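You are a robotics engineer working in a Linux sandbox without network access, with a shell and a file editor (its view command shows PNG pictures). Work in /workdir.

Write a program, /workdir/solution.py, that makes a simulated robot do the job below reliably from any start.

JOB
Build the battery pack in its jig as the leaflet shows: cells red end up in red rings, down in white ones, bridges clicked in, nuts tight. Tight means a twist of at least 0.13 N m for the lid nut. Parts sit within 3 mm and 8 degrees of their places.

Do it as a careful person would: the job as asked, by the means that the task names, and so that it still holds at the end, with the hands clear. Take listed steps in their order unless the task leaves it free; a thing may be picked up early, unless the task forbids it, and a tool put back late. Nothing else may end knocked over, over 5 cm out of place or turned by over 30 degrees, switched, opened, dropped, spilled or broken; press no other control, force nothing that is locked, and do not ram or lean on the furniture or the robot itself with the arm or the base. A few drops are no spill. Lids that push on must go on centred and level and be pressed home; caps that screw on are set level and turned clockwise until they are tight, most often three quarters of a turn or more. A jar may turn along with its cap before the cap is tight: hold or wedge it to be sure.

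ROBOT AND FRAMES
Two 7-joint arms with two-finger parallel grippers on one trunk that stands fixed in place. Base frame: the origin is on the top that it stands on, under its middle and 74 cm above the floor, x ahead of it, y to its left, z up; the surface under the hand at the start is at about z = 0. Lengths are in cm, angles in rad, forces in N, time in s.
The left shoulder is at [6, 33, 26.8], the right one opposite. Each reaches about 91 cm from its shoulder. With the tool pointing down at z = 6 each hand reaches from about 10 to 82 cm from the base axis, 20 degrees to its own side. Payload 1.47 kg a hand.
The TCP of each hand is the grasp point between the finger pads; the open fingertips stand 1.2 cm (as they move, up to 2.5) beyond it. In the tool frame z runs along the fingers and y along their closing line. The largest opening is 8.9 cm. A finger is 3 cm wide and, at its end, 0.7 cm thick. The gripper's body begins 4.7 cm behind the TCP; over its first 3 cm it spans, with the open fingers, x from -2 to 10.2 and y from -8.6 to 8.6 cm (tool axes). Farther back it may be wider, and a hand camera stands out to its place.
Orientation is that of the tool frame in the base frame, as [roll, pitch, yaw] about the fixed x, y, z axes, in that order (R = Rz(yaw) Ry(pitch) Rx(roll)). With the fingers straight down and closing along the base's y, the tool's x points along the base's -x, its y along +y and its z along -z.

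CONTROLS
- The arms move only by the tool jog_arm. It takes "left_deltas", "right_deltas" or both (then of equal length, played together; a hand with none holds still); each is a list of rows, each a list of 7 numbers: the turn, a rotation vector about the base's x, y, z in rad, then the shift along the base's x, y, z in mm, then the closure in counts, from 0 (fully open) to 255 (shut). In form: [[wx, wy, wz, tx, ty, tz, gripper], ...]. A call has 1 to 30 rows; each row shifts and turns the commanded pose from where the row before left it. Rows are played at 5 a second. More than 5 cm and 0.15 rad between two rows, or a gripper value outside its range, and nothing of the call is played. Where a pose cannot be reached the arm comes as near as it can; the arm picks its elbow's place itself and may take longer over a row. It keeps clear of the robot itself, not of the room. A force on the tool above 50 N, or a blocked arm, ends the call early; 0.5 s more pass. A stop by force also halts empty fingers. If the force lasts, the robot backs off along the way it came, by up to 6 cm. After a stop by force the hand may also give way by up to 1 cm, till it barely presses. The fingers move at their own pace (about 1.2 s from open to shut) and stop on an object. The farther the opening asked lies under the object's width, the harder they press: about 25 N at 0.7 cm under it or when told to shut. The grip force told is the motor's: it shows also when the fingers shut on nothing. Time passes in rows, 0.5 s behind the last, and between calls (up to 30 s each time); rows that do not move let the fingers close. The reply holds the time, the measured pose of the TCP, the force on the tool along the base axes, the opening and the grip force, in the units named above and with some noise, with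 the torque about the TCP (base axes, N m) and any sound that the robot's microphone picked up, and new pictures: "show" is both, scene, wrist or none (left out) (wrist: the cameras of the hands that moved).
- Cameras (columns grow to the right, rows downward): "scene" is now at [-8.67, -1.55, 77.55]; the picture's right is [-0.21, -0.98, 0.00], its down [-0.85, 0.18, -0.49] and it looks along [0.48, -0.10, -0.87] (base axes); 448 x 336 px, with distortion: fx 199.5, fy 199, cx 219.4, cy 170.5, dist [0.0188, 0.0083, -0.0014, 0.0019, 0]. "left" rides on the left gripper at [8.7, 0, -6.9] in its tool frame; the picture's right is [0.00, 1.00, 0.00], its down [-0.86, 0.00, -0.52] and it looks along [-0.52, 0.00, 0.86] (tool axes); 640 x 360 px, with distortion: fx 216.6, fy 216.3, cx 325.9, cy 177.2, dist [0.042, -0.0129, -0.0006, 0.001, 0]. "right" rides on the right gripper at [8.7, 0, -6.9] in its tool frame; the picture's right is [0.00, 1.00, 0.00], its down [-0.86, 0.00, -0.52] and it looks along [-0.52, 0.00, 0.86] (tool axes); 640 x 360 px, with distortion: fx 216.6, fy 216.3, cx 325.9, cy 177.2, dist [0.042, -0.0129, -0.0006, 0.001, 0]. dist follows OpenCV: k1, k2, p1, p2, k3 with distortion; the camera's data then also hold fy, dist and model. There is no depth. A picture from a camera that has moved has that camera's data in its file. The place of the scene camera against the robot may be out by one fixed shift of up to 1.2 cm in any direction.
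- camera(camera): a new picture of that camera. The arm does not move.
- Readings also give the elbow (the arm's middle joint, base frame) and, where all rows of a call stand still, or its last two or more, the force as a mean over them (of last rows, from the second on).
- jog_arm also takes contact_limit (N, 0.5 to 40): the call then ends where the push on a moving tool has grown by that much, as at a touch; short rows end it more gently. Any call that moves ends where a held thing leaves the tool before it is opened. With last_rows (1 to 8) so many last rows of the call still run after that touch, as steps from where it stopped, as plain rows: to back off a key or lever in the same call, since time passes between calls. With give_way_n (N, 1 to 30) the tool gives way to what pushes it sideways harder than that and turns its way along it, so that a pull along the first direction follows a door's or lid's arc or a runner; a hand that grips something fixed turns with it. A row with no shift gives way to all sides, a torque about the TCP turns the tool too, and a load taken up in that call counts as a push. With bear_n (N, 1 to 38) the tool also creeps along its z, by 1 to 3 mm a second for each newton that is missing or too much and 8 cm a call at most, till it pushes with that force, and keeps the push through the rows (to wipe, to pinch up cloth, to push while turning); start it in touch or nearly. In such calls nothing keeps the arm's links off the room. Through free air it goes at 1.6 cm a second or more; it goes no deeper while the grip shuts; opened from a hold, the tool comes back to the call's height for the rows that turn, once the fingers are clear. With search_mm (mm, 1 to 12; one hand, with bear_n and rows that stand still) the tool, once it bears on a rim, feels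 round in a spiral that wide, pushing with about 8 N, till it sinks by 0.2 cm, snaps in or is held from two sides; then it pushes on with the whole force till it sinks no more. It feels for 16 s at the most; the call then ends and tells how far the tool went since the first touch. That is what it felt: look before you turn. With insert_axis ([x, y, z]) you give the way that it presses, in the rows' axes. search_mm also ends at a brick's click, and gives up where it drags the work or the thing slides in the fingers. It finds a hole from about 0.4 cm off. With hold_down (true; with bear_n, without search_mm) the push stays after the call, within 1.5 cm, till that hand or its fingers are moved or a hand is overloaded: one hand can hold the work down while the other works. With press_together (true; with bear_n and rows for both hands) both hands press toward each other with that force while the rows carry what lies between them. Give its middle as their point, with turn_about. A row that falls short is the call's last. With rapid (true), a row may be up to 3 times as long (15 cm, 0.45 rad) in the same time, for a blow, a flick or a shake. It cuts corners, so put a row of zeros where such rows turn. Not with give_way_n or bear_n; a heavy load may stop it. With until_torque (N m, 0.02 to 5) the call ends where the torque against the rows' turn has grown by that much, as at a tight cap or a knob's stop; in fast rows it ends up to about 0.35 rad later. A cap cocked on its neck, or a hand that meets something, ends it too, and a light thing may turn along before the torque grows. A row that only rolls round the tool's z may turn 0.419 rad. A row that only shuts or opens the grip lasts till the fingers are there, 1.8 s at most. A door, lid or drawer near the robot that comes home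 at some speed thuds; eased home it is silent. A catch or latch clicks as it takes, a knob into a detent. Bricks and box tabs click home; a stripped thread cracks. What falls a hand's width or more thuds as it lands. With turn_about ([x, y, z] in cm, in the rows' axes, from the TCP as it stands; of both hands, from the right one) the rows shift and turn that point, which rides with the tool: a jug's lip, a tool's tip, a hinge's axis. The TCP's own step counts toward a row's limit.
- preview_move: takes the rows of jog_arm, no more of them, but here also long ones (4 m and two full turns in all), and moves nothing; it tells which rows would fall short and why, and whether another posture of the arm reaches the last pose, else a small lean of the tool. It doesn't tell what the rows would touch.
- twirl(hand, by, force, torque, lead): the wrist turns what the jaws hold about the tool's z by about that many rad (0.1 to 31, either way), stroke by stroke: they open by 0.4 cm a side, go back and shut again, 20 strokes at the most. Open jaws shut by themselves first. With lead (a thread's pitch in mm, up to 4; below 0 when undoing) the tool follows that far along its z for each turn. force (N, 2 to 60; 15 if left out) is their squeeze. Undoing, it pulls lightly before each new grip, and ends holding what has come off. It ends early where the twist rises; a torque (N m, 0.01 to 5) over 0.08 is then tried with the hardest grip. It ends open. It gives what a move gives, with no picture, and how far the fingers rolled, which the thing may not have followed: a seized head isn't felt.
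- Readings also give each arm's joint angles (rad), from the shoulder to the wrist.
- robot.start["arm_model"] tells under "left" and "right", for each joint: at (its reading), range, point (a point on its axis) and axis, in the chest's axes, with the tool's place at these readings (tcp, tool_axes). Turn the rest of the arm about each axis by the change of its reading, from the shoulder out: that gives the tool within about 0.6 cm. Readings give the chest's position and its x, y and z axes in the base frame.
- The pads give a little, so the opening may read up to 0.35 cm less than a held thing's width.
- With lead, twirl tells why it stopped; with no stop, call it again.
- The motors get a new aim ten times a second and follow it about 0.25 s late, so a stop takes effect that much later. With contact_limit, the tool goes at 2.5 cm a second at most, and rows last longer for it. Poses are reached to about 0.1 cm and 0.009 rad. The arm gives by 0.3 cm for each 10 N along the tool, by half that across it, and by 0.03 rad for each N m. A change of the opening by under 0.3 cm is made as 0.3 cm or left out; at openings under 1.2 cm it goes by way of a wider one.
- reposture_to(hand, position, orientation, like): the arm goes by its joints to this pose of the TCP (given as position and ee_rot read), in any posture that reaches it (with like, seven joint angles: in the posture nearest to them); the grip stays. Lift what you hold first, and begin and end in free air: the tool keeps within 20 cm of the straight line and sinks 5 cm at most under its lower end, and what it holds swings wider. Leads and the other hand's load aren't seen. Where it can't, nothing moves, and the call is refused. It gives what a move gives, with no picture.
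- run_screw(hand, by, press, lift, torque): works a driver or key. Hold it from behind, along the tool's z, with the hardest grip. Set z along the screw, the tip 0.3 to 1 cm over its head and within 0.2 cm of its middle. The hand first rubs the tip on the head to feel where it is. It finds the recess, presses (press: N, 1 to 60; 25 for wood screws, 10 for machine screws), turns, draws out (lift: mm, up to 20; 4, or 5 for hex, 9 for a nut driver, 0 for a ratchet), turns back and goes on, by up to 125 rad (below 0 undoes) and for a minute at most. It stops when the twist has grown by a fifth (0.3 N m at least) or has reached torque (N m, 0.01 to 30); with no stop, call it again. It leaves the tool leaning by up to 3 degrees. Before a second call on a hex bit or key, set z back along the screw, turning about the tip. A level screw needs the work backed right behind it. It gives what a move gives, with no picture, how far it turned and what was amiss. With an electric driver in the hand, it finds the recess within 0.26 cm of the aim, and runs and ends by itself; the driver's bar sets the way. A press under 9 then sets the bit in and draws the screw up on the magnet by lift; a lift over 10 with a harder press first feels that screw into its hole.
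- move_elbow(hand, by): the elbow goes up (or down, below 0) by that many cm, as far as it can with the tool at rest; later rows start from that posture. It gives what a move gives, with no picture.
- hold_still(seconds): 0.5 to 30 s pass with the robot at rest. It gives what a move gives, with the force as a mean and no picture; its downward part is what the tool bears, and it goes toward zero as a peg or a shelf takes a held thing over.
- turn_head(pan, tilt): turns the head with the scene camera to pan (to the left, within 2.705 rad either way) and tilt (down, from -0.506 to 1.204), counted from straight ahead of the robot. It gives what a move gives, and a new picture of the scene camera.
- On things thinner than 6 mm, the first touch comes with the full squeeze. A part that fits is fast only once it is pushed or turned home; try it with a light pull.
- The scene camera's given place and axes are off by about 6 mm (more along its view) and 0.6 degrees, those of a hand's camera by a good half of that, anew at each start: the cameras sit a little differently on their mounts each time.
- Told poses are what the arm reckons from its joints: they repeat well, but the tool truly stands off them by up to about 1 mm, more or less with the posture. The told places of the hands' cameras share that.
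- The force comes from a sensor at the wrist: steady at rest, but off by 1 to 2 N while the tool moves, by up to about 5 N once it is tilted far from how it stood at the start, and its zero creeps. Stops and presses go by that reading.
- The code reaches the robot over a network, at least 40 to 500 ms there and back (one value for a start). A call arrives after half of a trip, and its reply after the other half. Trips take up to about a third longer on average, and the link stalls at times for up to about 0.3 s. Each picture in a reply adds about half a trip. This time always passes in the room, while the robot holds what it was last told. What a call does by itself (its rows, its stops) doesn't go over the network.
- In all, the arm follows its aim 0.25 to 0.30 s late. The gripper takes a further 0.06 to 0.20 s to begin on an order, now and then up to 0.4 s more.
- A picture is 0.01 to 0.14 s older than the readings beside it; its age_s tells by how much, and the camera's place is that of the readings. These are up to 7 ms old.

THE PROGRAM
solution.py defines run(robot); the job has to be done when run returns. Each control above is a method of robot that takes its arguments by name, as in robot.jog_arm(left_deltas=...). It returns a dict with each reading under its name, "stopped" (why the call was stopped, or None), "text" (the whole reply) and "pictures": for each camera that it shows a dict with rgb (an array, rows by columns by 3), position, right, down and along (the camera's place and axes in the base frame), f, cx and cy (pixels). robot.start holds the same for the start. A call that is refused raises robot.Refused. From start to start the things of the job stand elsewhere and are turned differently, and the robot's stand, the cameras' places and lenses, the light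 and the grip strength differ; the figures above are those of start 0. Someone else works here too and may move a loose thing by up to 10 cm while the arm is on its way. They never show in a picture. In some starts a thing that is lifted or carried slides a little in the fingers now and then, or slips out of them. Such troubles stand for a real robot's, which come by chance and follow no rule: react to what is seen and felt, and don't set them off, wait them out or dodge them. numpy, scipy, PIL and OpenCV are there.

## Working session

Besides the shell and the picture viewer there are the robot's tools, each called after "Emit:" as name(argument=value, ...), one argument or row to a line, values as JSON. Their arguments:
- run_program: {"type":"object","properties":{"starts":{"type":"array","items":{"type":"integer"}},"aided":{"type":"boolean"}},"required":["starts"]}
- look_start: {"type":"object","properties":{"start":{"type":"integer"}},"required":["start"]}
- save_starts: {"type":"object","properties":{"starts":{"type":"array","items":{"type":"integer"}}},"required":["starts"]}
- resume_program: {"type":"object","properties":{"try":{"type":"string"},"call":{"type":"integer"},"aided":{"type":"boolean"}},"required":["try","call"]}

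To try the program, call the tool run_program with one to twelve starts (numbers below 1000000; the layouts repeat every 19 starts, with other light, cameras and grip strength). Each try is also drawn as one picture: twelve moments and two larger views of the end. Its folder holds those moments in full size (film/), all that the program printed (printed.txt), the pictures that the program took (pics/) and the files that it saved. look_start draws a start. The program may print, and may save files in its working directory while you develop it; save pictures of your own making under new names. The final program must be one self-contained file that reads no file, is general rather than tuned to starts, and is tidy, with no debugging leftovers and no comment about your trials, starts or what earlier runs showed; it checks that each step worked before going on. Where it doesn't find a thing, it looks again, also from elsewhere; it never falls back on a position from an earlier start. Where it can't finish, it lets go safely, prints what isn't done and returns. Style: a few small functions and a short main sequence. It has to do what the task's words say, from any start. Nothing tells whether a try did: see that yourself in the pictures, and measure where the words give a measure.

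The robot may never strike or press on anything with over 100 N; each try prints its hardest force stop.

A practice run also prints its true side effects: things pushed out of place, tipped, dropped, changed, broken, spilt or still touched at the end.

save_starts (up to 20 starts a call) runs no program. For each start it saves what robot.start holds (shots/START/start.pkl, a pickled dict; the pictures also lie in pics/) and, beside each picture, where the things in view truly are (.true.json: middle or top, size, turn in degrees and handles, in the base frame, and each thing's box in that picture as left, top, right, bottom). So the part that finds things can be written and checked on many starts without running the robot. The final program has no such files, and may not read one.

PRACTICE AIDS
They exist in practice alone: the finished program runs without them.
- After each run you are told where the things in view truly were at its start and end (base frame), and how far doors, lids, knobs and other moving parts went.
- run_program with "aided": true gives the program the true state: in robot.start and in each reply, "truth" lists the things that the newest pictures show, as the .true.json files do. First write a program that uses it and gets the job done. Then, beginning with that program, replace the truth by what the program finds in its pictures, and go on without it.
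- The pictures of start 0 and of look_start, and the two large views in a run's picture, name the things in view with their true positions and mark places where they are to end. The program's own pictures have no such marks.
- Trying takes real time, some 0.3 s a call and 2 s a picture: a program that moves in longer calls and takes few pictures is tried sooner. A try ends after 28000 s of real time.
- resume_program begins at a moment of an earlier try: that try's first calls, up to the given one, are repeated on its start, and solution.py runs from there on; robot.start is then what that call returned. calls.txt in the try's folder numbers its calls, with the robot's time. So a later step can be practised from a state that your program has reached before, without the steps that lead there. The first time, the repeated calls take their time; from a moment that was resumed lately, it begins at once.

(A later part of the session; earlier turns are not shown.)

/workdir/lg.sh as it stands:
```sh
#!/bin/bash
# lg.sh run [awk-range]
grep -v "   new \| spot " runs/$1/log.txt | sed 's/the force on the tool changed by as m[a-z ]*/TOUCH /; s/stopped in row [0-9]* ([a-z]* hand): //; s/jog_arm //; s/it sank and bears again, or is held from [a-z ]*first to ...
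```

```bash
cd /workdir && cat src/80_handling.py src/90_building.py src/dev.py off.py
```

```text
# ---------------------------------------------------------------- taking and setting down

def backed(tool, distance=1.5):
    return tool @ shift(-Z * distance)


def aim(arm, goal):
    """Brings the tool to a pose nearby as exactly as the arm can."""
    for _ in range(3):
        if not near(arm.tool, goal, 0.07, 0.01):
            check(arm.glide(goal))


def refresh(bench, arm, part):
    """Fits a part anew to the hand's picture, unless it is hidden. Tells whether it still lies about as was thought."""
    view, kind, old = picture(bench, arm), part.kind, part.frame
    bench.lose(part)
    view.scene = bench.bodies()
    points = apply(old, kind.shape.skin(1.0))
    sights = points - view.camera[:3, 3]
    if np.mean(view.depth(unit(sights), view.scene) < norm(sights) - 1) < 0.6:
        merit, frame = examine(bench, [view], kind, old, 8)
        if merit < 0.65:
            starts = guesses(bench, [view], kind, 1, part.middle, (5, 5), points[:, 2].min() + 0.6)
            others = [examine(bench, [view], kind, start, 8) for start in starts]
            merit, frame = max([(merit + 0.08, frame), *others], key=lambda result: result[0])
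        if merit < SURE + 0.08:
            raise Trouble(f"a {kind.name} is not where it was")
        part.frame = frame
    bench.parts.append(bench.lost.pop())
    return near(part.frame, old, 1.2, 0.2)


def grip(arm, kind, frame, width):
    """Shuts the fingers on a part at a pose and makes sure that they hold it."""
    stopped = arm.set_width(0)
    if stopped or abs(arm.width - width) > 0.4:
        arm.set_width(max(width, arm.width) + NARROW)
        raise Trouble(f"the fingers missed a {kind.name}")
    arm.load, arm.source = Part(kind, inv(arm.tool) @ frame), frame


def take(bench, move):
    """Looks closely at the move's part and takes it. Tells whether it did; if not, the move needs a new plan."""
    arm, part, grasp = move.arm, move.part, move.grasp
    park(bench, arm.other)
    arm.aim_width(grasp.width + WIDE)
    travel(bench, arm, raised(backed(part.frame @ move.turn @ grasp.frame), 4.5), show="wrist")
    if not refresh(bench, arm, part):
        return False
    tool = part.frame @ move.turn @ grasp.frame
    if np.isinf(crowding(bench, raised(tool, 0.05), grasp.width, WIDE - 0.2, bench.obstacles(part))):
        return False
    aim(arm, raised(backed(tool), 4.5))
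    bench.lose(part)
    arm.shunned.append(tool)
    check(arm.glide(backed(tool), tool, pace=0.5, contact_limit=6))
    grip(arm, part.kind, part.frame @ move.turn, grasp.width)
    arm.shunned.pop()
    bench.lost.pop()
    check(arm.glide(raised(arm.tool, 2), pace=0.7))
    return True


def inspect(bench, arm):
    """Finds from the hand's picture how its part lies in the fingers, where it may have slid. Gives the view."""
    view, kind, held = picture(bench, arm), arm.load.kind, arm.held
    spread = (0.07, 0.15, 0.4, 0.01, 0.03, 0.015)
    fits = [fit(kind.shape, [view], raised(held, -slide), spread, (8, 4, 2), arm.tool[:3, :3])
            for slide in (0, 0.7, 1.4, 2.1)]
    frame, support = max(fits, key=lambda result: result[1] - 0.08 * offset(result[0], held)[0])
    if arm.width < 0.6 or support < 0.3:
        raise Trouble(f"a {kind.name} is not in the hand as it was")
    slide = (apply(held, kind.shape.middle) - apply(frame, kind.shape.middle))[2]
    arm.load.frame = inv(arm.tool) @ raised(frame, slide * (abs(slide) < 0.45))
    view.scene.append((kind.shape, frame))
    return view


def let_go(arm):
    """Opens the fingers a little and draws them off the part."""
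    arm.load = None
    check(arm.set_width(arm.width + NARROW))
    check(arm.glide(backed(arm.tool), raised(backed(arm.tool), 5), pace=1.5, show="wrist"))


def set_down(bench, arm, goals):
    """Sets the held part down at the easiest of some poses."""
    kind, grasp = arm.load.kind, inv(arm.load.frame)
    tools = np.array([raised(goal @ grasp, 0.3) for goal in goals]).reshape(-1, 4, 4)
    costs, wrists = efforts(bench, [arm], tools, round(arm.width, 1), NARROW, bench.obstacles())
    costs += 0.2 * abs(wrists - arm.joints[0, 6])
    if np.isinf(costs.min(initial=np.inf)):
        raise Trouble(f"there is no place to set a {kind.name} down")
    tool = tools[costs.argmin()]
    travel(bench, arm, raised(tool, 2.5))
    arm.glide(raised(tool, -0.9), pace=0.2, contact_limit=4)
    bench.parts.append(Part(kind, goals[costs.argmin()]))
    let_go(arm)


def hand_over(bench, move, grasp):
    """Passes the part that the move's arm holds to the other hand."""
    giver, taker = move.arm, move.arm.other
    travel(bench, giver, move.goal @ move.grasp.frame, show="wrist")
    inspect(bench, giver)
    tool = giver.held @ grasp.frame
    taker.aim_width(grasp.width + WIDE)
    travel(bench, taker, backed(tool, 14))
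    check(taker.glide(backed(tool, 3), pace=2))
    aim(taker, backed(tool, 3))
    check(taker.glide(tool, pace=0.4, contact_limit=6))
    grip(taker, giver.load.kind, giver.held, grasp.width)
    giver.load = None
    check(giver.set_width(giver.width + NARROW))
    check(giver.glide(backed(giver.tool, 14), pace=1.5))
    park(bench, giver)


def relay(bench, parts, rest):
    """Moves one of the parts to where it lies free and the right way up, or else at least free."""
    part = min(parts, key=lambda part: angle(part.frame[2, :3], rest[2, :3]))
    kind = part.kind
    move, grasp = plan(bench, [part], berths(bench, kind, rest, part), kind.grasps), None
    if not move:
        move, grasp = plan_handover(bench, part, rest)
    if not move:
        rest = grounded(kind.shape, pose(part.frame[:3, :3]))
        move = plan(bench, [part], berths(bench, kind, rest, part), kind.grasps)
    if not move:
        bench.lose(part)
        raise Trouble(f"there is no way to take a {kind.name}")
    if take(bench, move):
        if grasp:
            hand_over(bench, move, grasp)
        set_down(bench, move.arm.other if grasp else move.arm, berths(bench, kind, rest))


def recover(bench):
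    """After a trouble, sets down what a hand still holds and lifts both hands clear."""
    for arm in sorted(bench.arms, key=lambda arm: arm.load is not None):
        if arm.load:
            arm.call("hold_still", seconds=1.5)
        if arm.load and arm.width > 0.6:
            rest = max(arm.load.kind.rests, key=lambda rest: rest[2, :3] @ arm.held[2, :3])
            set_down(bench, arm, [*berths(bench, arm.load.kind, rest), arm.source])
        if arm.load:
            bench.lost.append(Part(arm.load.kind, arm.held))
        arm.load = None
        if not arm.parked:
            check(arm.glide(backed(arm.tool), aloft(bench, arm, backed(arm.tool))))


# ---------------------------------------------------------------- building the pack

TIGHT = 0.17                     # N m, with a margin over the 0.13 that the job asks for
RUN_ON = 14                      # rad; leaves a nut just short of the lid, which a single tight nut would lever up
NUT_SEATS = [shift([x, 0, 10]) for x in ENDS]


def locate_pack(bench, view):
    """Fits the pack anew to a view, since it has some play in the jig."""
    view.scene = view.scene[2:]
    pack, support = fit(bench.stack, [view], bench.pack, (0.2, 0.2, 0, 0, 0, 0.01), (5, 3, 2))
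    if support > 0.4:
        bench.pack = pack


def line_up(bench, arm, seat):
    """Measures the held part and the pack from one picture, and brings the part right over its seat."""
    kind = arm.load.kind
    over = aloft(bench, arm, bench.pack @ seat @ inv(arm.load.frame))
    aside = over[:3, 1] * np.sign(over[:3, 1] @ [-1, 0.1, 0]) * 7 * (kind.shape.radius > 5)
    travel(bench, arm, shift(aside) @ over, show="wrist")
    locate_pack(bench, inspect(bench, arm))
    tool = bench.pack @ seat @ inv(arm.load.frame)
    check(arm.glide(aloft(bench, arm, tool)))
    check(arm.glide(raised(tool, kind.rim + 0.8), contact_limit=10))
    aim(arm, raised(tool, kind.rim + 0.8))


def above_seat(bench, arm, seat):
    middle = arm.load.kind.shape.middle
    return (apply(arm.held, middle) - apply(bench.pack @ seat, middle))[2]


def lower(bench, arm, seat, force):
    """Lowers the held part until it touches. Gives its height over its seat."""
    stopped = arm.glide(raised(arm.tool, -above_seat(bench, arm, seat) - 0.5), pace=0.2, contact_limit=force)
    if stopped and "force on the tool changed" not in stopped:
        raise Trouble(stopped)
    return above_seat(bench, arm, seat)


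def bear(arm, force, steps=(np.zeros(6),) * 6, **options):
    """Presses straight down. Tells whether a search found its hole."""
    stopped = arm.play(steps, bear_n=force, insert_axis=[0, 0, -1], **options) or ""
    if "left the tool" in stopped:
        raise Trouble(stopped)
    return "it sank" in stopped


def lead_in(bench, arm, seat, force=9, height=0.55):
    """Leads the held part to within a height of its seat under a light press, feeling for the way if it catches."""
    for options in ({}, dict(search_mm=5)):
        if lower(bench, arm, seat, 0.7 * force) < height:
            return True
        sank = bear(arm, force, **options)
        if sank or above_seat(bench, arm, seat) < height:
            return True
    return False


def click_home(bench, arm, seat):
    """Brings a bridge's pins into their holes and presses until it snaps."""
    arm.heard = ""
    if not lead_in(bench, arm, seat, height=0.33):
        return False
    for force in (22, 28):
        if "snap" not in arm.heard:
            bear(arm, force)
    if "snap" not in arm.heard:
        let_go(arm)
        raise Trouble("a bridge did not click in")
    return True


def load_borne(arm):
    """The downward pull on the hand at rest."""
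    arm.call("hold_still", seconds=0.6)
    return -arm.read("mean force")[2]


def twirl(arm, by):
    """Turns the nut between the fingers clockwise. Tells whether it got tight."""
    arm.load = None
    arm.aim_width(NUTS.grasps[0].width + WIDE)
    stopped = arm.call("twirl", hand=arm.side, by=by, lead=0.7, torque=TIGHT)["stopped"] or ""
    if "nothing" in stopped:
        raise Trouble(stopped)
    return "rose to the torque" in stopped


def holds_fast(arm, free):
    """Whether the held part resists a light pull. The pull grows by steps, until it is felt or the part comes away."""
    step, start = np.r_[0, 0, 0, 0.15 * Z], arm.tool
    for _ in range(15):
        check(arm.play([step]))
        if load_borne(arm) > free + 1:
            check(arm.play([-step]))
            return True
        if (arm.tool - start)[2, 3] > 0.9:
            break
    return False


def screw_on(bench, arm, seat):
    """Starts a nut on its rod under a light press, tries it with a light pull and runs it most of the way down."""
    free = load_borne(arm)
    if lead_in(bench, arm, seat, 4, 0.5):
        room = int((2.9 + arm.outward * arm.joints[0, 6]) / 0.3)
        step = np.r_[arm.tool[:3, 2] * 0.3, 0, 0, 0]
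        bear(arm, 4, [-step] * (7 - room) + [step] * 7 + [0 * step], give_way_n=3,
             turn_about=(arm.held - arm.tool)[:3, 3].tolist())
    if not holds_fast(arm, free):
        return False
    twirl(arm, RUN_ON)
    return True


def reach_into(bench, kind, seat, grasp, play):
    """Brings a hand over a part that stands in its seat. Gives the arm and its pose at the grasp."""
    move = plan(bench, [Part(kind, bench.pack @ seat)], bench.pack @ seat @ kind.turns, [grasp])
    if not move:
        raise Trouble(f"a {kind.name} cannot be reached in its seat")
    arm, tool = move.arm, inv(bench.pack) @ move.goal @ grasp.frame
    park(bench, arm.other)
    arm.aim_width(grasp.width + play)
    travel(bench, arm, raised(bench.pack @ tool, 3), show="wrist")
    locate_pack(bench, picture(bench, arm))
    aim(arm, raised(bench.pack @ tool, 2))
    return arm, bench.pack @ tool


def press_in(bench, seat):
    """Presses on a bridge that seems to stand in its seat. Tells whether it is right down after that."""
    grasp = Grasp(0, pose(DOWN, Z * (BRIDGE.high[2] + tip_reach(0) + 0.3)), 0.0)
    arm, tool = reach_into(bench, BRIDGES, seat, grasp, 0)
    arm.glide(raised(tool, -0.5), pace=0.2, contact_limit=4)
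    bear(arm, 28)
    height = (arm.tool - tool)[2, 3] + 0.3
    let_go(arm)
    return height < 0.15


def tighten(bench, seat):
    """Turns a nut that is on its rod until it is tight. Tells whether it got so."""
    grasp = NUTS.grasps[0]
    grasp = grasp._replace(frame=raised(grasp.frame, 0.15))
    arm, tool = reach_into(bench, NUTS, seat, grasp, WIDE)
    check(arm.glide(tool, pace=0.4, contact_limit=6))
    tight = any(twirl(arm, 20) for _ in range(3))
    let_go(arm)
    return tight


def seated(bench, views, kind, seat):
    """Whether the views show a part of the kind in its seat."""
    place = bench.pack @ seat
    frame, support = fit(kind.shape, views, place, (0.15, 0.15, 0.15, 0.02, 0.02, 0.03), (5, 3, 2))
    return support * colouring(kind.shape, views, frame) > SURE and offset(frame, place)[0] < 0.5


def regain(bench, kind, seat):
    """Looks for a part that has gone missing. Tells whether it is in its seat."""
    targets = [part.middle * [1, 1, 0] for part in bench.lost[-1:]] + [(bench.pack @ seat)[:3, 3]]
    views = list(glimpses(bench, itertools.product(targets, [22], (0, np.pi))))
    if seated(bench, views[-2:], kind, seat) and (kind is not BRIDGES or press_in(bench, seat)):
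        return True
    spot(bench, views)
    search(bench, [kind])
    return False


def attempt(bench, kind, seat):
    """Takes one step toward having a part of the kind in its seat. Tells whether it is there."""
    if bench.missing(kind) and regain(bench, kind, seat):
        return True
    if not bench.loose(kind):
        raise Trouble(f"no {kind.name} was found")
    parts = [part for part in bench.loose(kind) if norm((part.middle - bench.pack[:3, 3])[:2] / [4.2, 7]) < 1]
    parts = parts or bench.loose(kind)
    level = [part for part in parts if kind is not NUTS or part.frame[2, 2] > 0.998]
    grasps = [grasp for grasp in kind.grasps
              if grasp.cost < (0.1 if kind is NUTS else 3) and (seat @ grasp.frame)[2, 2] < -0.8]
    move = plan(bench, level, bench.pack @ seat @ kind.turns, grasps)
    if not move:
        relay(bench, parts, kind.rests[int(seat[2, 2] < 0)])
        return False
    turned = inv(bench.pack) @ move.goal
    if not take(bench, move):
        return False
    if abs(move.arm.width - move.grasp.width) > 0.13:
        raise Trouble(f"a {kind.name} lies askew in the fingers")
    home = {BRIDGES: click_home, NUTS: screw_on}.get(kind, lead_in)
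    for _ in range(3):
        line_up(bench, move.arm, turned)
        if home(bench, move.arm, turned):
            let_go(move.arm)
            if not seated(bench, [picture(bench, move.arm)], kind, seat):
                raise Trouble(f"a {kind.name} is not seen in its place")
            return True
    raise Trouble(f"a {kind.name} did not go into its place")


def insist(bench, trials, step, *arguments):
    """Repeats a step until it tells that it is done, clearing the hands after each trouble. Tells whether it did."""
    troubled = False
    for _ in range(trials):
        try:
            if troubled:
                recover(bench)
            troubled = False
            if step(bench, *arguments):
                return True
        except Trouble as trouble:
            troubled = True
            print(f"Trying again: {str(trouble).split(';')[0]}.")
    return False


def seats(colours):
    """Each step of the leaflet: a kind of part and its seat in the pack's frame."""
    cells = [(CELLS, shift([*pocket, 0.4]) @ CELLS.rests[colour != "red"]) for pocket, colour in zip(POCKETS, colours)]
    bridges = [(BRIDGES, shift([x, 0, 6.9]) @ spin(np.pi / 2)) for x, _ in POCKETS[:3]]
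    nuts = [(NUTS, seat) for seat in NUT_SEATS]
    return [*cells, (UPPERS, raised(UP, 5.9)), *bridges, (BOARDS, raised(UP, 8.4)), (LIDS, raised(UP, 8.6)), *nuts]


def build(bench):
    """Goes through the leaflet's steps."""
    for kind, seat in seats(survey(bench)):
        if not insist(bench, 14, attempt, kind, seat):
            raise Trouble(f"a {kind.name} could not be fitted")
        bench.stack = Shape(*bench.stack.solids, *kind.shape.placed(seat))
        bench.built.append(kind)
    for seat in NUT_SEATS[::-1]:
        if not insist(bench, 3, tighten, seat):
            raise Trouble("a nut did not get tight")


def withdraw(bench):
    """Sets down whatever is held and takes both hands out of the way."""
    recover(bench)
    for arm in bench.arms:
        park(bench, arm)
    return True


def run(robot):
    bench = Bench(robot)
    try:
        build(bench)
        print("The pack is built.")
    except Trouble as trouble:
        left = [kind.name for kind in KINDS if bench.built.count(kind) < kind.count]
        print(f"Stopped because {trouble}. Not done: {', '.join(left + ['tightening the nuts'])}.")
    insist(bench, 3, withdraw)


import pickle, time, traceback
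np.set_printoptions(precision=2, suppress=True, linewidth=200)
DEV = dict(bench=None, n=0, skip_nuts=SKIP)
def log(*a):
    b = DEV['bench']
    with open('log.txt', 'a') as f: print(f"{b.arms[0].readings['clock']:6.1f} #{DEV['n']}", *a, file=f)
NAMES = {CELLS: 'pack cell', UPPERS: 'upper cell holder', BRIDGES: 'contact bridge', BOARDS: 'protection board', LIDS: 'pack lid', NUTS: 'lid nut'}
def vs_truth(kind, frame):
    m = apply(frame, kind.shape.middle); T = DEV['bench'].arms[0].readings.get('truth') or []
    T = [t for t in T if t['name'] == NAMES[kind]]; s = f"{kind.name} {m} t{np.degrees(angle(frame[:3,2],Z)):.0f} y{np.degrees(heading(frame[:3,0])):.1f}"
    if T:
        t = min(T, key=lambda t: norm(m - t['centre'])); s += f" err {m - t['centre']} t{t['tilt']} y{t['yaw']}"
    return s
def wrap(name, after=None, before=None):
    f = globals()[name]
    def g(*a, **k):
        pre = before(*a, **k) if before else None
        try: r = f(*a, **k)
        except Trouble as e:
            log(name, 'TROUBLE', e); raise
        if after: after(r, pre, *a, **k)
        return r
    globals()[name] = g
_call = Arm.call
def call(self, control, **k):
    DEV['n'] += 1; r = _call(self, control, **k); h = [l for l in r['text'].splitlines() if l.startswith('heard') or 'since the first' in l]
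    with open('replies.txt', 'a') as f: print(f"#{DEV['n']}", self.side, control, {a: (len(b) if 'deltas' in a else b) for a, b in k.items()}, r['text'], file=f)
    if r.get('stopped') or h or control in ('reposture_to', 'twirl'):
        log('   ', self.side, control, {a: b for a, b in k.items() if a in ('contact_limit', 'bear_n', 'search_mm')}, str(r.get('stopped'))[:70], *h, self.tool[:3, 3], 'F', self.read('ft_force'), 'w', self.width)
    return r
Arm.call = call
_init = Bench.__init__
def init(self, robot): _init(self, robot); DEV['bench'] = self
Bench.__init__ = init
def keep(view, _, bench, arm):
    st = dict(pic=arm.readings['pictures'][arm.side], mount=arm.mount, grey=view.grey, tool=arm.tool, width=arm.width, side=arm.side, jig=bench.jig, pack=bench.pack,
              stack=bench.stack and bench.stack.solids, parts=[(p.kind.name, p.frame) for p in bench.parts], load=arm.load and (arm.load.kind.name, arm.load.frame), truth=arm.readings.get('truth'))
    st['pic'] = dict(st['pic'], rgb=cv2.imencode('.jpg', st['pic']['rgb'], [1, 97, cv2.IMWRITE_JPEG_SAMPLING_FACTOR, cv2.IMWRITE_JPEG_SAMPLING_FACTOR_444])[1])
    pickle.dump(st, open(f"v{DEV['n']}.pkl", 'wb'))
wrap('picture', keep)
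_fit, _col = fit, colouring
def fit(*a, **k):
    r = _fit(*a, **k); DEV['sup'] = DEV.get('sup', [])[-3:] + [round(r[1], 2)]; return r
def colouring(*a, **k):
    DEV['col'] = _col(*a, **k); return DEV['col']
def lean(T): return round(np.degrees(angle(T[:3, 2], -Z)))
def desc(m): return m and f"{m.arm.side} cost {m.cost:.1f} g{m.grasp.cost:.1f} w{m.grasp.width} lean {lean(m.part.frame@m.turn@m.grasp.frame)},{lean(m.goal@m.grasp.frame)} yaw {np.degrees(heading((m.part.frame@m.turn@m.grasp.frame)[:3,0])):.0f},{np.degrees(heading((m.goal@m.grasp.frame)[:3,0])):.0f} from {m.part.middle}"
wrap('calibrate', lambda r, _, b, arm, v: log('calibrate', arm.side, r, b.pack[:2, 3], f'{np.degrees(heading(b.pack[:3,0])):.2f}', arm.mount[:3, 3], np.degrees(rotvec(arm.mount[:3, :3]))))
wrap('spot', lambda r, old, b, v: [log('spot', len(v), 'missing', [k.name for k in KINDS if b.missing(k)])] + [log('   new', vs_truth(p.kind, p.frame).split(' err')[0]) for p in b.parts if p not in old], lambda b, v: list(b.parts))
wrap('plan', lambda r, *a: log('plan', desc(r)))
wrap('plan_handover', lambda r, *a: log('plan_handover', desc(r[0])))
wrap('refresh', lambda r, old, b, arm, p: log('refresh', r, np.round(offset(old, p.frame), 2), DEV['sup'], vs_truth(p.kind, p.frame)), lambda b, arm, p: p.frame)
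wrap('grip', lambda r, _, arm, *a: log('grip', arm.width))
wrap('inspect', lambda r, old, b, arm: log('inspect', (arm.load.frame - old)[:3, 3], np.degrees(rotvec(arm.load.frame[:3, :3] @ old[:3, :3].T)), DEV['sup'], vs_truth(arm.load.kind, arm.held)), lambda b, arm: arm.load.frame)
wrap('line_up', lambda r, old, b, arm, seat: log('line_up pack', b.pack[:2, 3], f'{np.degrees(heading(b.pack[:3,0])):.2f}', DEV['sup'][-1], 'resid', (arm.held - b.pack @ seat)[:2, 3]), lambda b, arm, seat: b.pack)
wrap('lower', lambda r, *a: log(f'lower {r:.2f}'))
wrap('seated', lambda r, _, b, v, kind, seat: log('SEATED', r, DEV['sup'][-1], round(DEV['col'], 2), vs_truth(kind, b.pack @ seat)))
for name in ('set_down', 'hand_over', 'recover', 'search', 'press_in', 'tighten', 'regain'): wrap(name, before=lambda *a, name=name: log(name))
wrap('attempt'); wrap('travel')
if DEV['skip_nuts']:
    _seats = seats
    def seats(c): return _seats(c)[:-2]
_run = run
def run(robot):
    t0 = time.time()
    try: _run(robot)
    except Exception: log(traceback.format_exc()); print(traceback.format_exc()[-600:])
    print('real', round(time.time() - t0), 'built', len(DEV['bench'].built))
wrap('load_borne', lambda r, *a: log(f'borne {r:.2f}'))
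wrap('press_in', lambda r, *a: log('press_in', r))
wrap('lead_in', lambda r, _, b, arm, seat, *a, **k: log('lead_in', r, f'{above_seat(b, arm, seat):.2f}', arm.read('ft_force')))

import os, re, random
START = int(re.search(r'start(\d+)', os.getcwd())[1]) if 'start' in os.getcwd() else 0
if 1000 <= START < 2000:
    RNG = random.Random(START); _play = Arm.play; DEV['drop'] = None; DEV['dropped'] = -1
    def arm_drop(r, _, arm, kind, *a):
        n = len(DEV['bench'].built)
        DEV['drop'] = RNG.randint(2, 26) if DEV['dropped'] != n and RNG.random() < (0.12 if kind is CELLS else 0.35 if kind is BRIDGES else 0.8) else None
    wrap('grip', arm_drop)
    def play(self, steps, show='none', **o):
        steps = list(steps)
        if self.load and DEV['drop'] is not None and not self.other.load:
            if o: DEV['drop'] = None
            elif DEV['drop'] < len(steps):
                k, DEV['drop'], DEV['dropped'] = DEV['drop'], None, len(DEV['bench'].built)
                if k: _play(self, steps[:k])
                log('CHAOS drop', self.load.kind.name, apply(self.held, self.load.kind.shape.middle))
                self.aim_width(self.width + 0.6); _play(self, (steps[k:] + [np.zeros(6)] * 3)[:3]); self.aim_width(0); _play(self, [np.zeros(6)] * 2)
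                return 'the held thing left the tool'
            else: DEV['drop'] -= len(steps)
        return _play(self, steps, show, **o)
    Arm.play = play
from lib import *
import pickle
np.set_printoptions(precision=3,suppress=True,linewidth=200)
def draw(items,out,cols=4,sc=3,half=70):
    """items: list of (view,[(shape,frame)],label)"""
    ims=[]
    for view,bodies,label in items:
        c=view.project(apply(bodies[0][1],bodies[0][0].middle)); 
        cs=view.project(apply(bodies[0][1],list(itertools.product(*zip(bodies[0][0].low,bodies[0][0].high)))))
        h=float(np.clip(abs(cs-c).max()*1.15,22,170)); S=half*sc/h
        M=np.array([[-S,0,half*sc+S*c[0]],[0,-S,half*sc+S*c[1]]])
        im=cv2.warpAffine(np.clip(view.rgb[:,:,::-1],0,255).astype('u1'),M,(2*half*sc,2*half*sc),flags=cv2.INTER_CUBIC)
        for shape,frame in bodies:
            for p in visible_edges(shape,view,frame)[1]:
                q=M@np.r_[p,1]; cv2.circle(im,(int(q[0]*16),int(q[1]*16)),12,(0,255,0),-1,cv2.LINE_AA,4)
        cv2.putText(im,str(label),(3,14),0,.5,(0,255,255),1); ims.append(im)
    while len(ims)%cols: ims.append(np.zeros_like(ims[0]))
    cv2.imwrite(out,np.vstack([np.hstack(ims[i:i+cols]) for i in range(0,len(ims),cols)]))
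def load(run): return pickle.load(open(f'runs/{run}/shots.pkl','rb'))
def grey_of(view,L):
    g=np.mgrid[-11:11.1:1,-29:29.1:1].reshape(2,-1).T; P=np.c_[g+L,np.full(len(g),.8)]; ok=view.sees(P)
    view.grey=np.ones(3)
    view.grey=np.median(view.colour_at(view.project(P[ok])),0) if ok.sum()>30 else np.full(3,138.)
def tool_of(shot,side=None):
    side=side or shot['cam']; st=shot['st']
    return pose(Rotation.from_euler('xyz',st[side+'_ee_rot']).as_matrix(),st[side+'_position'])
def mkview(shot,x,L):
    v=View(shot['pic'],pose(rot(x[3:6]),x[:3])); v.hand=[(gripper(shot['st'][shot['cam']+'_gripper_width']),tool_of(shot))]; grey_of(v,L); return v
def dims_report(shape,obs,reach=2):
    """obs: list of (views,frame). Jointly re-fit poses and per-solid dims (linear), print corrections."""
    nS=len(shape.solids); rows=[];rhs=[];w=[];col={}
    for k,(views,frame) in enumerate(obs):
        for v in views:
            P,found,n,merit=matches(shape,v,frame,reach)
            if not len(P): continue
            eye=apply(inv(frame),v.camera[:3,3]); AP,AT,own=shape.rims(eye)
            j=[int(np.argmin(norm(AP-p))) for p in P]; own=own[j]; T=AT[j]
            px=v.project(apply(frame,P)); J=np.stack([((v.project(apply(frame,P+1e-3*e))-px)*n).sum(1)/1e-3 for e in np.eye(3)],1)
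            for p,t,o,Jr,r,m in zip(P,T,own,J,((found-px)*n).sum(1),merit):
                a=np.zeros(nS*6+6*len(obs)); d=shape.dims[o]; s=np.sign(p[:2]-d[:2]); rad=d[4]==d[2]==d[3]
                a[o*6:o*6+2]=Jr[:2]
                if rad: a[o*6+2]=Jr[:2]@unit(p[:2]-d[:2])
                else: a[o*6+2:o*6+4]=Jr[:2]*s
                if abs(t[2])<.5: a[o*6+(5 if abs(p[2]-d[6])<1e-6 else 4)]=Jr[2]
                a[nS*6+6*k:nS*6+6*k+6]=np.r_[Jr,np.cross(p,Jr)]
                rows.append(a);rhs.append(r);w.append(m)
            for cs,sg in zip(visible_edges(shape,v,frame)[3:],(-1,1)):
                c=v.colour_at(found+sg*2.2*n)
                for name in set(cs): col.setdefault(name,[]).append(c[cs==name])
    A=np.array(rows);b=np.array(rhs);w=np.array(w);x=np.zeros(A.shape[1]); pr=np.r_[np.tile([.1,.1,.3,.3,.3,.3],nS),np.tile([.3,.3,.02,.003,.003,.02],len(obs))]
    for sc in (1,.7,.5,.5):
        ww=w/(1+((A@x-b)/sc)**2)**2; H=A.T@(ww[:,None]*A)+np.diag(pr**-2.)*.1; x=np.linalg.solve(H,A.T@(ww*b))
    sd=np.sqrt(np.diag(np.linalg.inv(H))*.1)
    for o,s in enumerate(shape.solids):
        d=shape.dims[o][[0,1,2,3,5,6]]+x[o*6:o*6+6]
        print('  ',s[0].ljust(7),' '.join(f'{v:6.2f}' if e<.06 else '   -  ' for v,e in zip(d,sd[o*6:o*6+6])))
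    print('   rms',np.median(abs(A@x-b)).round(2),{str(k):np.median(np.vstack(c),0).round(2).tolist() for k,c in col.items() if k!='unknown'})
def draw_matches(items,out,cols=4,S0=300,reach=2):
    ims=[]
    for view,shape,frame,label in items:
        c=view.project(apply(frame,shape.middle)); cs=view.project(apply(frame,list(itertools.product(*zip(shape.low,shape.high)))))
        h=float(np.clip(abs(cs-c).max()*1.1,15,200)); S=S0/2/h; M=np.array([[-S,0,S0/2+S*c[0]],[0,-S,S0/2+S*c[1]]])
        im=cv2.warpAffine(np.clip(view.rgb[:,:,::-1],0,255).astype('u1'),M,(S0,S0),flags=cv2.INTER_CUBIC)
        P,found,n,merit=matches(shape,view,frame,reach)
        for p,f,m in zip(view.project(apply(frame,P)),found,merit):
            q,r=(M@np.r_[p,1]*16).astype(int),(M@np.r_[f,1]*16).astype(int); k=min(m/.3,1); col=(0,int(255*k),int(255*(1-k)))
            cv2.line(im,tuple(q),tuple(r),col,1,cv2.LINE_AA,4); cv2.circle(im,tuple(q),20,col,-1,cv2.LINE_AA,4)
        cv2.putText(im,str(label),(3,14),0,.5,(0,255,255),1); ims.append(im)
    while len(ims)%cols: ims.append(np.zeros_like(ims[0]))
    cv2.imwrite(out,np.vstack([np.hstack(ims[i:i+cols]) for i in range(0,len(ims),cols)]))
KN={k.name:k for k in KINDS}
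NAMES = {CELLS: 'pack cell', UPPERS: 'upper cell holder', BRIDGES: 'contact bridge', BOARDS: 'protection board', LIDS: 'pack lid', NUTS: 'lid nut'}
class B0(Bench):
    def __init__(s): s.built=[]; s.lost=[]
def state(run,n):
    st=pickle.load(open(f'runs/{run}/v{n}.pkl','rb')); pic=dict(st['pic'],rgb=cv2.imdecode(st['pic']['rgb'],1))
    b=B0(); b.jig,b.pack=st['jig'],st['pack']; b.stack=st['stack'] and Shape(*st['stack']); b.parts=[Part(KN[k],f) for k,f in st['parts']]
    v=View(pic,st['mount'],st['grey']); v.hand=[(gripper(round(st['width'],1)),st['tool'])]; v.scene=b.bodies()
    return st,b,v
def nearest_part(b,st): return min(b.parts,key=lambda p:norm((p.middle-st['tool'][:3,3])[:2]))
def true_of(st,kind,frame):
    m=apply(frame,kind.shape.middle); T=[t for t in st['truth'] or [] if t['name']==NAMES[kind]]
    return min(T,key=lambda t:norm(m-t['centre'])) if T else None
def matches(shape,v,frame,reach):
    P,n,o,m=match_edges(shape,v,frame,reach); k=(m*np.exp(-.5*(o/reach)**2)).argmax(1); r=np.arange(len(P))
    return P,v.project(apply(frame,P))+o[r,k][:,None]*n,n,m[r,k]
```

```bash
cd /workdir && cat t33.py t34.py t35.py ed.py && ls runs/019_start99/*.pkl | tr '\n' ' ' | sed 's#runs/019_start99/##g'; ./lg.sh 019_start99 | tail -40 | cut -c1-200
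```

```text
"""t33 run kindname call.. : crops round the true place of a part of that kind that is not on the pack; merit of candidates"""
from off import *
import sys,glob,re
run,kn=sys.argv[1:3]; kind=KN[kn]; calls=[int(a) for a in sys.argv[3:]]
have=sorted(int(re.search(r'v(\d+)',f)[1]) for f in glob.glob(f'runs/{run}/v*.pkl')); have=[n for n in have if calls[0]<=n<=calls[-1]]
ims=[]
for n in have:
    st,b,v=state(run,n); T=[t for t in st['truth'] or [] if t['name']==NAMES[kind] and not (len(sys.argv)<6 and norm(np.array(t['centre'])[:2]-b.pack[:2,3])<5.6 and abs(t['tilt']%180)<3)]
    for t in T:
        c=v.project(np.array([t['centre']],float))[0]; d=norm(v.camera[:3,3]-t['centre']); h=np.clip(kind.shape.radius*216/d*1.8,25,150); S=110/h
        print(n,t['centre'],'tilt',t['tilt'],'yaw',t['yaw'],f'd {d:.0f}')
        im=cv2.warpAffine(np.clip(v.rgb[:,:,::-1],0,255).astype('u1'),np.array([[-S,0,110+S*c[0]],[0,-S,110+S*c[1]]]),(220,220),flags=cv2.INTER_CUBIC); cv2.putText(im,str(n),(3,14),0,.5,(0,255,255),1); ims.append(im)
ims=ims[:8]
while len(ims)%4: ims.append(np.zeros_like(ims[0]))
cv2.imwrite('v/a.png',np.vstack([np.hstack(ims[i:i+4]) for i in range(0,len(ims),4)]))
from off import *
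import sys
run,kn=sys.argv[1:3]; kind=KN[kn]; S=[state(run,int(n)) for n in sys.argv[3:]]; st,b,_=S[-1]; V=[s[2] for s in S]
b.parts=[p for p in b.parts if p.kind is not kind]
for v in V: v.scene=b.bodies()
T=[t for s in S for t in s[0]['truth'] if t['name']==NAMES[kind]]
import time; t0=time.time()
for ceiling in (0,):
  for f in guesses(b,V,kind,2,apply(b.jig,(0,-9,0)),(28,50),ceiling):
    m=apply(f,kind.shape.middle); t=min(T,key=lambda t:norm(m-t['centre'])); merit,g=examine(b,V,kind,f,6); m2=apply(g,kind.shape.middle)
    print(m,f't{np.degrees(angle(f[:3,2],Z)):.0f} d{norm(m-t["centre"]):.1f} -> {merit:.2f} col {colouring(kind.shape,best_views(V,kind.shape,g),g):.2f} t{np.degrees(angle(g[:3,2],Z)):.0f} d{norm(m2-t["centre"]):.2f} true t{t["tilt"]}')
print(time.time()-t0)
"""t35 run:call ... : nearest part crop"""
from off import *
import sys
ims=[]
for a in sys.argv[1:]:
    run,n=a.split(':'); st,b,v=state(run,int(n)); p=nearest_part(b,st) if not st['load'] else Part(KN[st['load'][0]],st['tool']@st['load'][1]); t=true_of(st,p.kind,p.frame)
    c=v.project(np.array([t['centre']],float))[0]; d=norm(v.camera[:3,3]-t['centre']); h=np.clip(p.kind.shape.radius*216/d*1.25,25,150); S=120/h
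    im=cv2.warpAffine(np.clip(v.rgb[:,:,::-1],0,255).astype('u1'),np.array([[-S,0,120+S*c[0]],[0,-S,120+S*c[1]]]),(240,240),flags=cv2.INTER_CUBIC); cv2.putText(im,f"{n} t{t['tilt']}",(3,14),0,.5,(0,255,255),1); ims.append(im)
while len(ims)%4: ims.append(np.zeros_like(ims[0]))
cv2.imwrite('v/a.png',np.vstack([np.hstack(ims[i:i+4]) for i in range(0,len(ims),4)]))
def sub(f,*pairs):
    s=open('/workdir/src/'+f).read()
    for a,b in zip(pairs[::2],pairs[1::2]):
        assert s.count(a)==1,(f,a,s.count(a)); s=s.replace(a,b)
    open('/workdir/src/'+f,'w').write(s)
def redef(f,name,new):
    """replace the top-level def/class `name` by new text"""
    import re
    s=open('/workdir/src/'+f).read(); m=re.search(r'^(def|class) '+name+r'\b.*?(?=\n\n\n|\Z)',s,re.S|re.M); assert m,name
    tail=s[m.end():]
    open('/workdir/src/'+f,'w').write(s[:m.start()]+new.strip('\n')+(tail if tail else '\n'))
v103.pkl v109.pkl v110.pkl v119.pkl v12.pkl v121.pkl v123.pkl v125.pkl v128.pkl v13.pkl v137.pkl v144.pkl v153.pkl v154.pkl v155.pkl v161.pkl v163.pkl v165.pkl v167.pkl v170.pkl v174.pkl v18.pkl v181.pkl v184.pkl v186.pkl v188.pkl v189.pkl v196.pkl v2.pkl v209.pkl v214.pkl v221.pkl v222.pkl v227.pkl v23.pkl v232.pkl v233.pkl v238.pkl v24.pkl v243.pkl v244.pkl v249.pkl v264.pkl v265.pkl v273.pkl v275.pkl v276.pkl v278.pkl v279.pkl v290.pkl v292.pkl v294.pkl v296.pkl v297.pkl v298.pkl v3.pkl v30.pkl v301.pkl v304.pkl v306.pkl v310.pkl v313.pkl v315.pkl v317.pkl v319.pkl v320.pkl v321.pkl v324.pkl v326.pkl v327.pkl v330.pkl v333.pkl v337.pkl v339.pkl v341.pkl v343.pkl v344.pkl v347.pkl v350.pkl v352.pkl v353.pkl v355.pkl v358.pkl v36.pkl v361.pkl v362.pkl v364.pkl v366.pkl v367.pkl v368.pkl v37.pkl v370.pkl v372.pkl v373.pkl v375.pkl v378.pkl v381.pkl v382.pkl v384.pkl v386.pkl v387.pkl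 v388.pkl v390.pkl v392.pkl v393.pkl v395.pkl v398.pkl v4.pkl v401.pkl v402.pkl v404.pkl v406.pkl v407.pkl v408.pkl v410.pkl v412.pkl v413.pkl v415.pkl v418.pkl v42.pkl v421.pkl v422.pkl v424.pkl v426.pkl v427.pkl v428.pkl v430.pkl v432.pkl v433.pkl v435.pkl v438.pkl v441.pkl v442.pkl v444.pkl v446.pkl v447.pkl v448.pkl v450.pkl v452.pkl v453.pkl v455.pkl v458.pkl v461.pkl v462.pkl v464.pkl v466.pkl v467.pkl v468.pkl v470.pkl v472.pkl v473.pkl v475.pkl v478.pkl v481.pkl v482.pkl v484.pkl v486.pkl v487.pkl v488.pkl v49.pkl v490.pkl v492.pkl v493.pkl v495.pkl v498.pkl v5.pkl v501.pkl v502.pkl v504.pkl v506.pkl v507.pkl v508.pkl v510.pkl v512.pkl v513.pkl v515.pkl v518.pkl v52.pkl v521.pkl v522.pkl v524.pkl v526.pkl v527.pkl v528.pkl v530.pkl v532.pkl v533.pkl v535.pkl v538.pkl v57.pkl v63.pkl v64.pkl v69.pkl v74.pkl v75.pkl v8.pkl v80.pkl v85.pkl v86.pkl v9.pkl v91.pkl v96.pkl v98.pkl 1489.8 #426 SEATED False 0.07 0.0 nut [28.47 0.28 11.45] t0 y-90.0 err [ -0.03 -10.42 -0.15] t0 y-102.0
1489.8 #426 search
1543.3 #437 left reposture_to {} None [27.19 47.34 22.55] F [0. 0.6 0.9] w 8.88
1544.9 #438 plan None
1544.9 #438 plan None
1544.9 #438 plan_handover None
1544.9 #438 plan None
1544.9 #438 attempt TROUBLE there is no way to take a nut
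1544.9 #438 recover
1552.9 #439 regain
1587.1 #446 SEATED False 0.07 0.0 nut [28.47 0.28 11.45] t0 y-90.0 err [ -0.03 -10.42 -0.15] t0 y-102.0
1587.1 #446 search
1637.4 #457 left reposture_to {} None [27.21 47.34 22.5 ] F [-0.5 0.4 0.9] w 8.88
1639.0 #458 attempt TROUBLE no nut was found
1639.0 #458 recover
1642.8 #459 regain
1676.9 #466 SEATED False 0.07 0.0 nut [28.47 0.28 11.45] t0 y-90.0 err [ -0.03 -10.42 -0.15] t0 y-102.0
1676.9 #466 search
1729.9 #477 left reposture_to {} None [27.25 47.31 22.49] F [-0.2 0.6 0.8] w 8.88
1731.4 #478 attempt TROUBLE no nut was found
1731.4 #478 recover
1735.2 #479 regain
1769.5 #486 SEATED False 0.07 0.0 nut [28.47 0.28 11.45] t0 y-90.0 err [ -0.03 -10.42 -0.15] t0 y-102.0
1769.5 #486 search
1821.1 #497 left reposture_to {} None [27.23 47.35 22.46] F [-0.1 0. 0.7] w 8.88
1822.7 #498 attempt TROUBLE no nut was found
1822.7 #498 recover
1826.7 #499 regain
1860.8 #506 SEATED False 0.07 0.0 nut [28.47 0.28 11.45] t0 y-90.0 err [ -0.03 -10.42 -0.15] t0 y-102.0
1860.8 #506 search
1914.0 #517 left reposture_to {} None [27.23 47.31 22.56] F [-0.1 0.6 1.1] w 8.88
1915.6 #518 attempt TROUBLE no nut was found
1915.6 #518 recover
1918.7 #519 regain
1953.0 #526 SEATED False 0.07 0.0 nut [28.47 0.28 11.45] t0 y-90.0 err [ -0.03 -10.42 -0.15] t0 y-102.0
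1953.0 #526 search
2008.1 #537 left reposture_to {} None [27.22 47.36 22.51] F [0.2 0.5 1. ] w 8.88
2009.6 #538 attempt TROUBLE no nut was found
2009.6 #538 recover
2018.8 #541 left reposture_to {} None [26.51 64.79 40.05] F [0.2 0.5 0.8] w 8.88
```

```bash
cd /workdir && grep -n "new nut\|no way\|left the tool" runs/019_start99/log.txt | cut -c1-220; python3 t33.py 019_start99 nut 290 306; OMP_NUM_THREADS=1 python3 t34.py 019_start99 nut 290 292 294 296
```

```text
17:  45.7 #12    new nut [34.74 -0.68  1.45] t0 y-0.3
18:  45.7 #12    new nut [34.84  8.27  1.45] t0 y0.5
99: 333.2 #116     right jog_arm {} stopped in row 4 (right hand): the held thing left the tool; the comma [15.98 -4.05 17.41] F [ 0.3  0.1 -0.3] w 0.0
100: 333.2 #116 travel TROUBLE stopped in row 4 (right hand): the held thing left the tool; the commanded pose is now the measured one
101: 333.2 #116 set_down TROUBLE stopped in row 4 (right hand): the held thing left the tool; the commanded pose is now the measured one
102: 333.2 #116 attempt TROUBLE stopped in row 4 (right hand): the held thing left the tool; the commanded pose is now the measured one
152: 552.0 #178     left jog_arm {} stopped in row 1 (left hand): the held thing left the tool; the comman [14.18 -5.96  3.83] F [-0.6 -0.1  1.8] w 0.0
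219: 838.6 #270     right jog_arm {} stopped in row 11 (right hand): the held thing left the tool; the comm heard: thud [38.38 -6.63 14.72] F [0.1 0.6 0.4] w 0.0
220: 838.6 #270 travel TROUBLE stopped in row 11 (right hand): the held thing left the tool; the commanded pose is now the measured one
221: 838.6 #270 set_down TROUBLE stopped in row 11 (right hand): the held thing left the tool; the commanded pose is now the measured one
222: 838.6 #270 attempt TROUBLE stopped in row 11 (right hand): the held thing left the tool; the commanded pose is now the measured one
227: 871.2 #278    new nut [37.32 -5.4   1.45] t0 y0.7
232: 891.2 #286     right jog_arm {} stopped in row 8 (right hand): the held thing left the tool; the comma heard: thud [30.65 -0.99 16.37] F [0.  0.1 1.1] w 0.0
233: 891.2 #286 travel TROUBLE stopped in row 8 (right hand): the held thing left the tool; the commanded pose is now the measured one
234: 891.2 #286 line_up TROUBLE stopped in row 8 (right hand): the held thing left the tool; the commanded pose is now the measured one
235: 891.2 #286 attempt TROUBLE stopped in row 8 (right hand): the held thing left the tool; the commanded pose is now the measured one
282:1173.3 #358    new nut [ 39.28 -25.59   1.18] t60 y77.5
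287:1173.3 #358 attempt TROUBLE there is no way to take a nut
343:1544.9 #438    new nut [ 41.16 -25.36   1.19] t71 y109.4
348:1544.9 #438 attempt TROUBLE there is no way to take a nut
290 [36.6, -1.6, 1.5] tilt 180 yaw 131.0 d 24
292 [36.6, -1.6, 1.5] tilt 180 yaw 131.0 d 23
294 [36.6, -1.6, 1.5] tilt 180 yaw 131.0 d 33
296 [36.6, -1.6, 1.5] tilt 180 yaw 131.0 d 32
297 [36.6, -1.6, 1.5] tilt 180 yaw 131.0 d 37
298 [36.6, -1.6, 1.5] tilt 180 yaw 131.0 d 46
301 [36.6, -1.6, 1.5] tilt 180 yaw 131.0 d 30
304 [36.6, -1.6, 1.5] tilt 180 yaw 131.0 d 36
306 [36.6, -1.6, 1.5] tilt 180 yaw 131.0 d 28
[ 41.207 -10.669   0.646] t0 d10.2 -> 0.21 col 0.96 t13 d10.26 true t180
[43.207 -8.169  0.646] t0 d9.4 -> 0.14 col 1.00 t0 d9.89 true t180
[43.457 -8.419  0.644] t180 d9.7 -> 0.00 col 0.01 t180 d9.65 true t180
[ 41.957 -14.419   0.644] t180 d13.9 -> 0.00 col 0.01 t180 d13.16 true t180
[40.353 -9.419  1.875] t90 d8.7 -> 0.02 col 0.19 t96 d9.16 true t180
[42.53  -8.61   1.075] t90 d9.2 -> 0.00 col 0.01 t90 d9.33 true t180
[40.811 -9.419  1.075] t90 d8.9 -> 0.00 col 0.01 t90 d9.53 true t180
[42.75  -8.376  1.075] t90 d9.2 -> 0.00 col 0.01 t90 d8.59 true t180
2.0451745986938477
```

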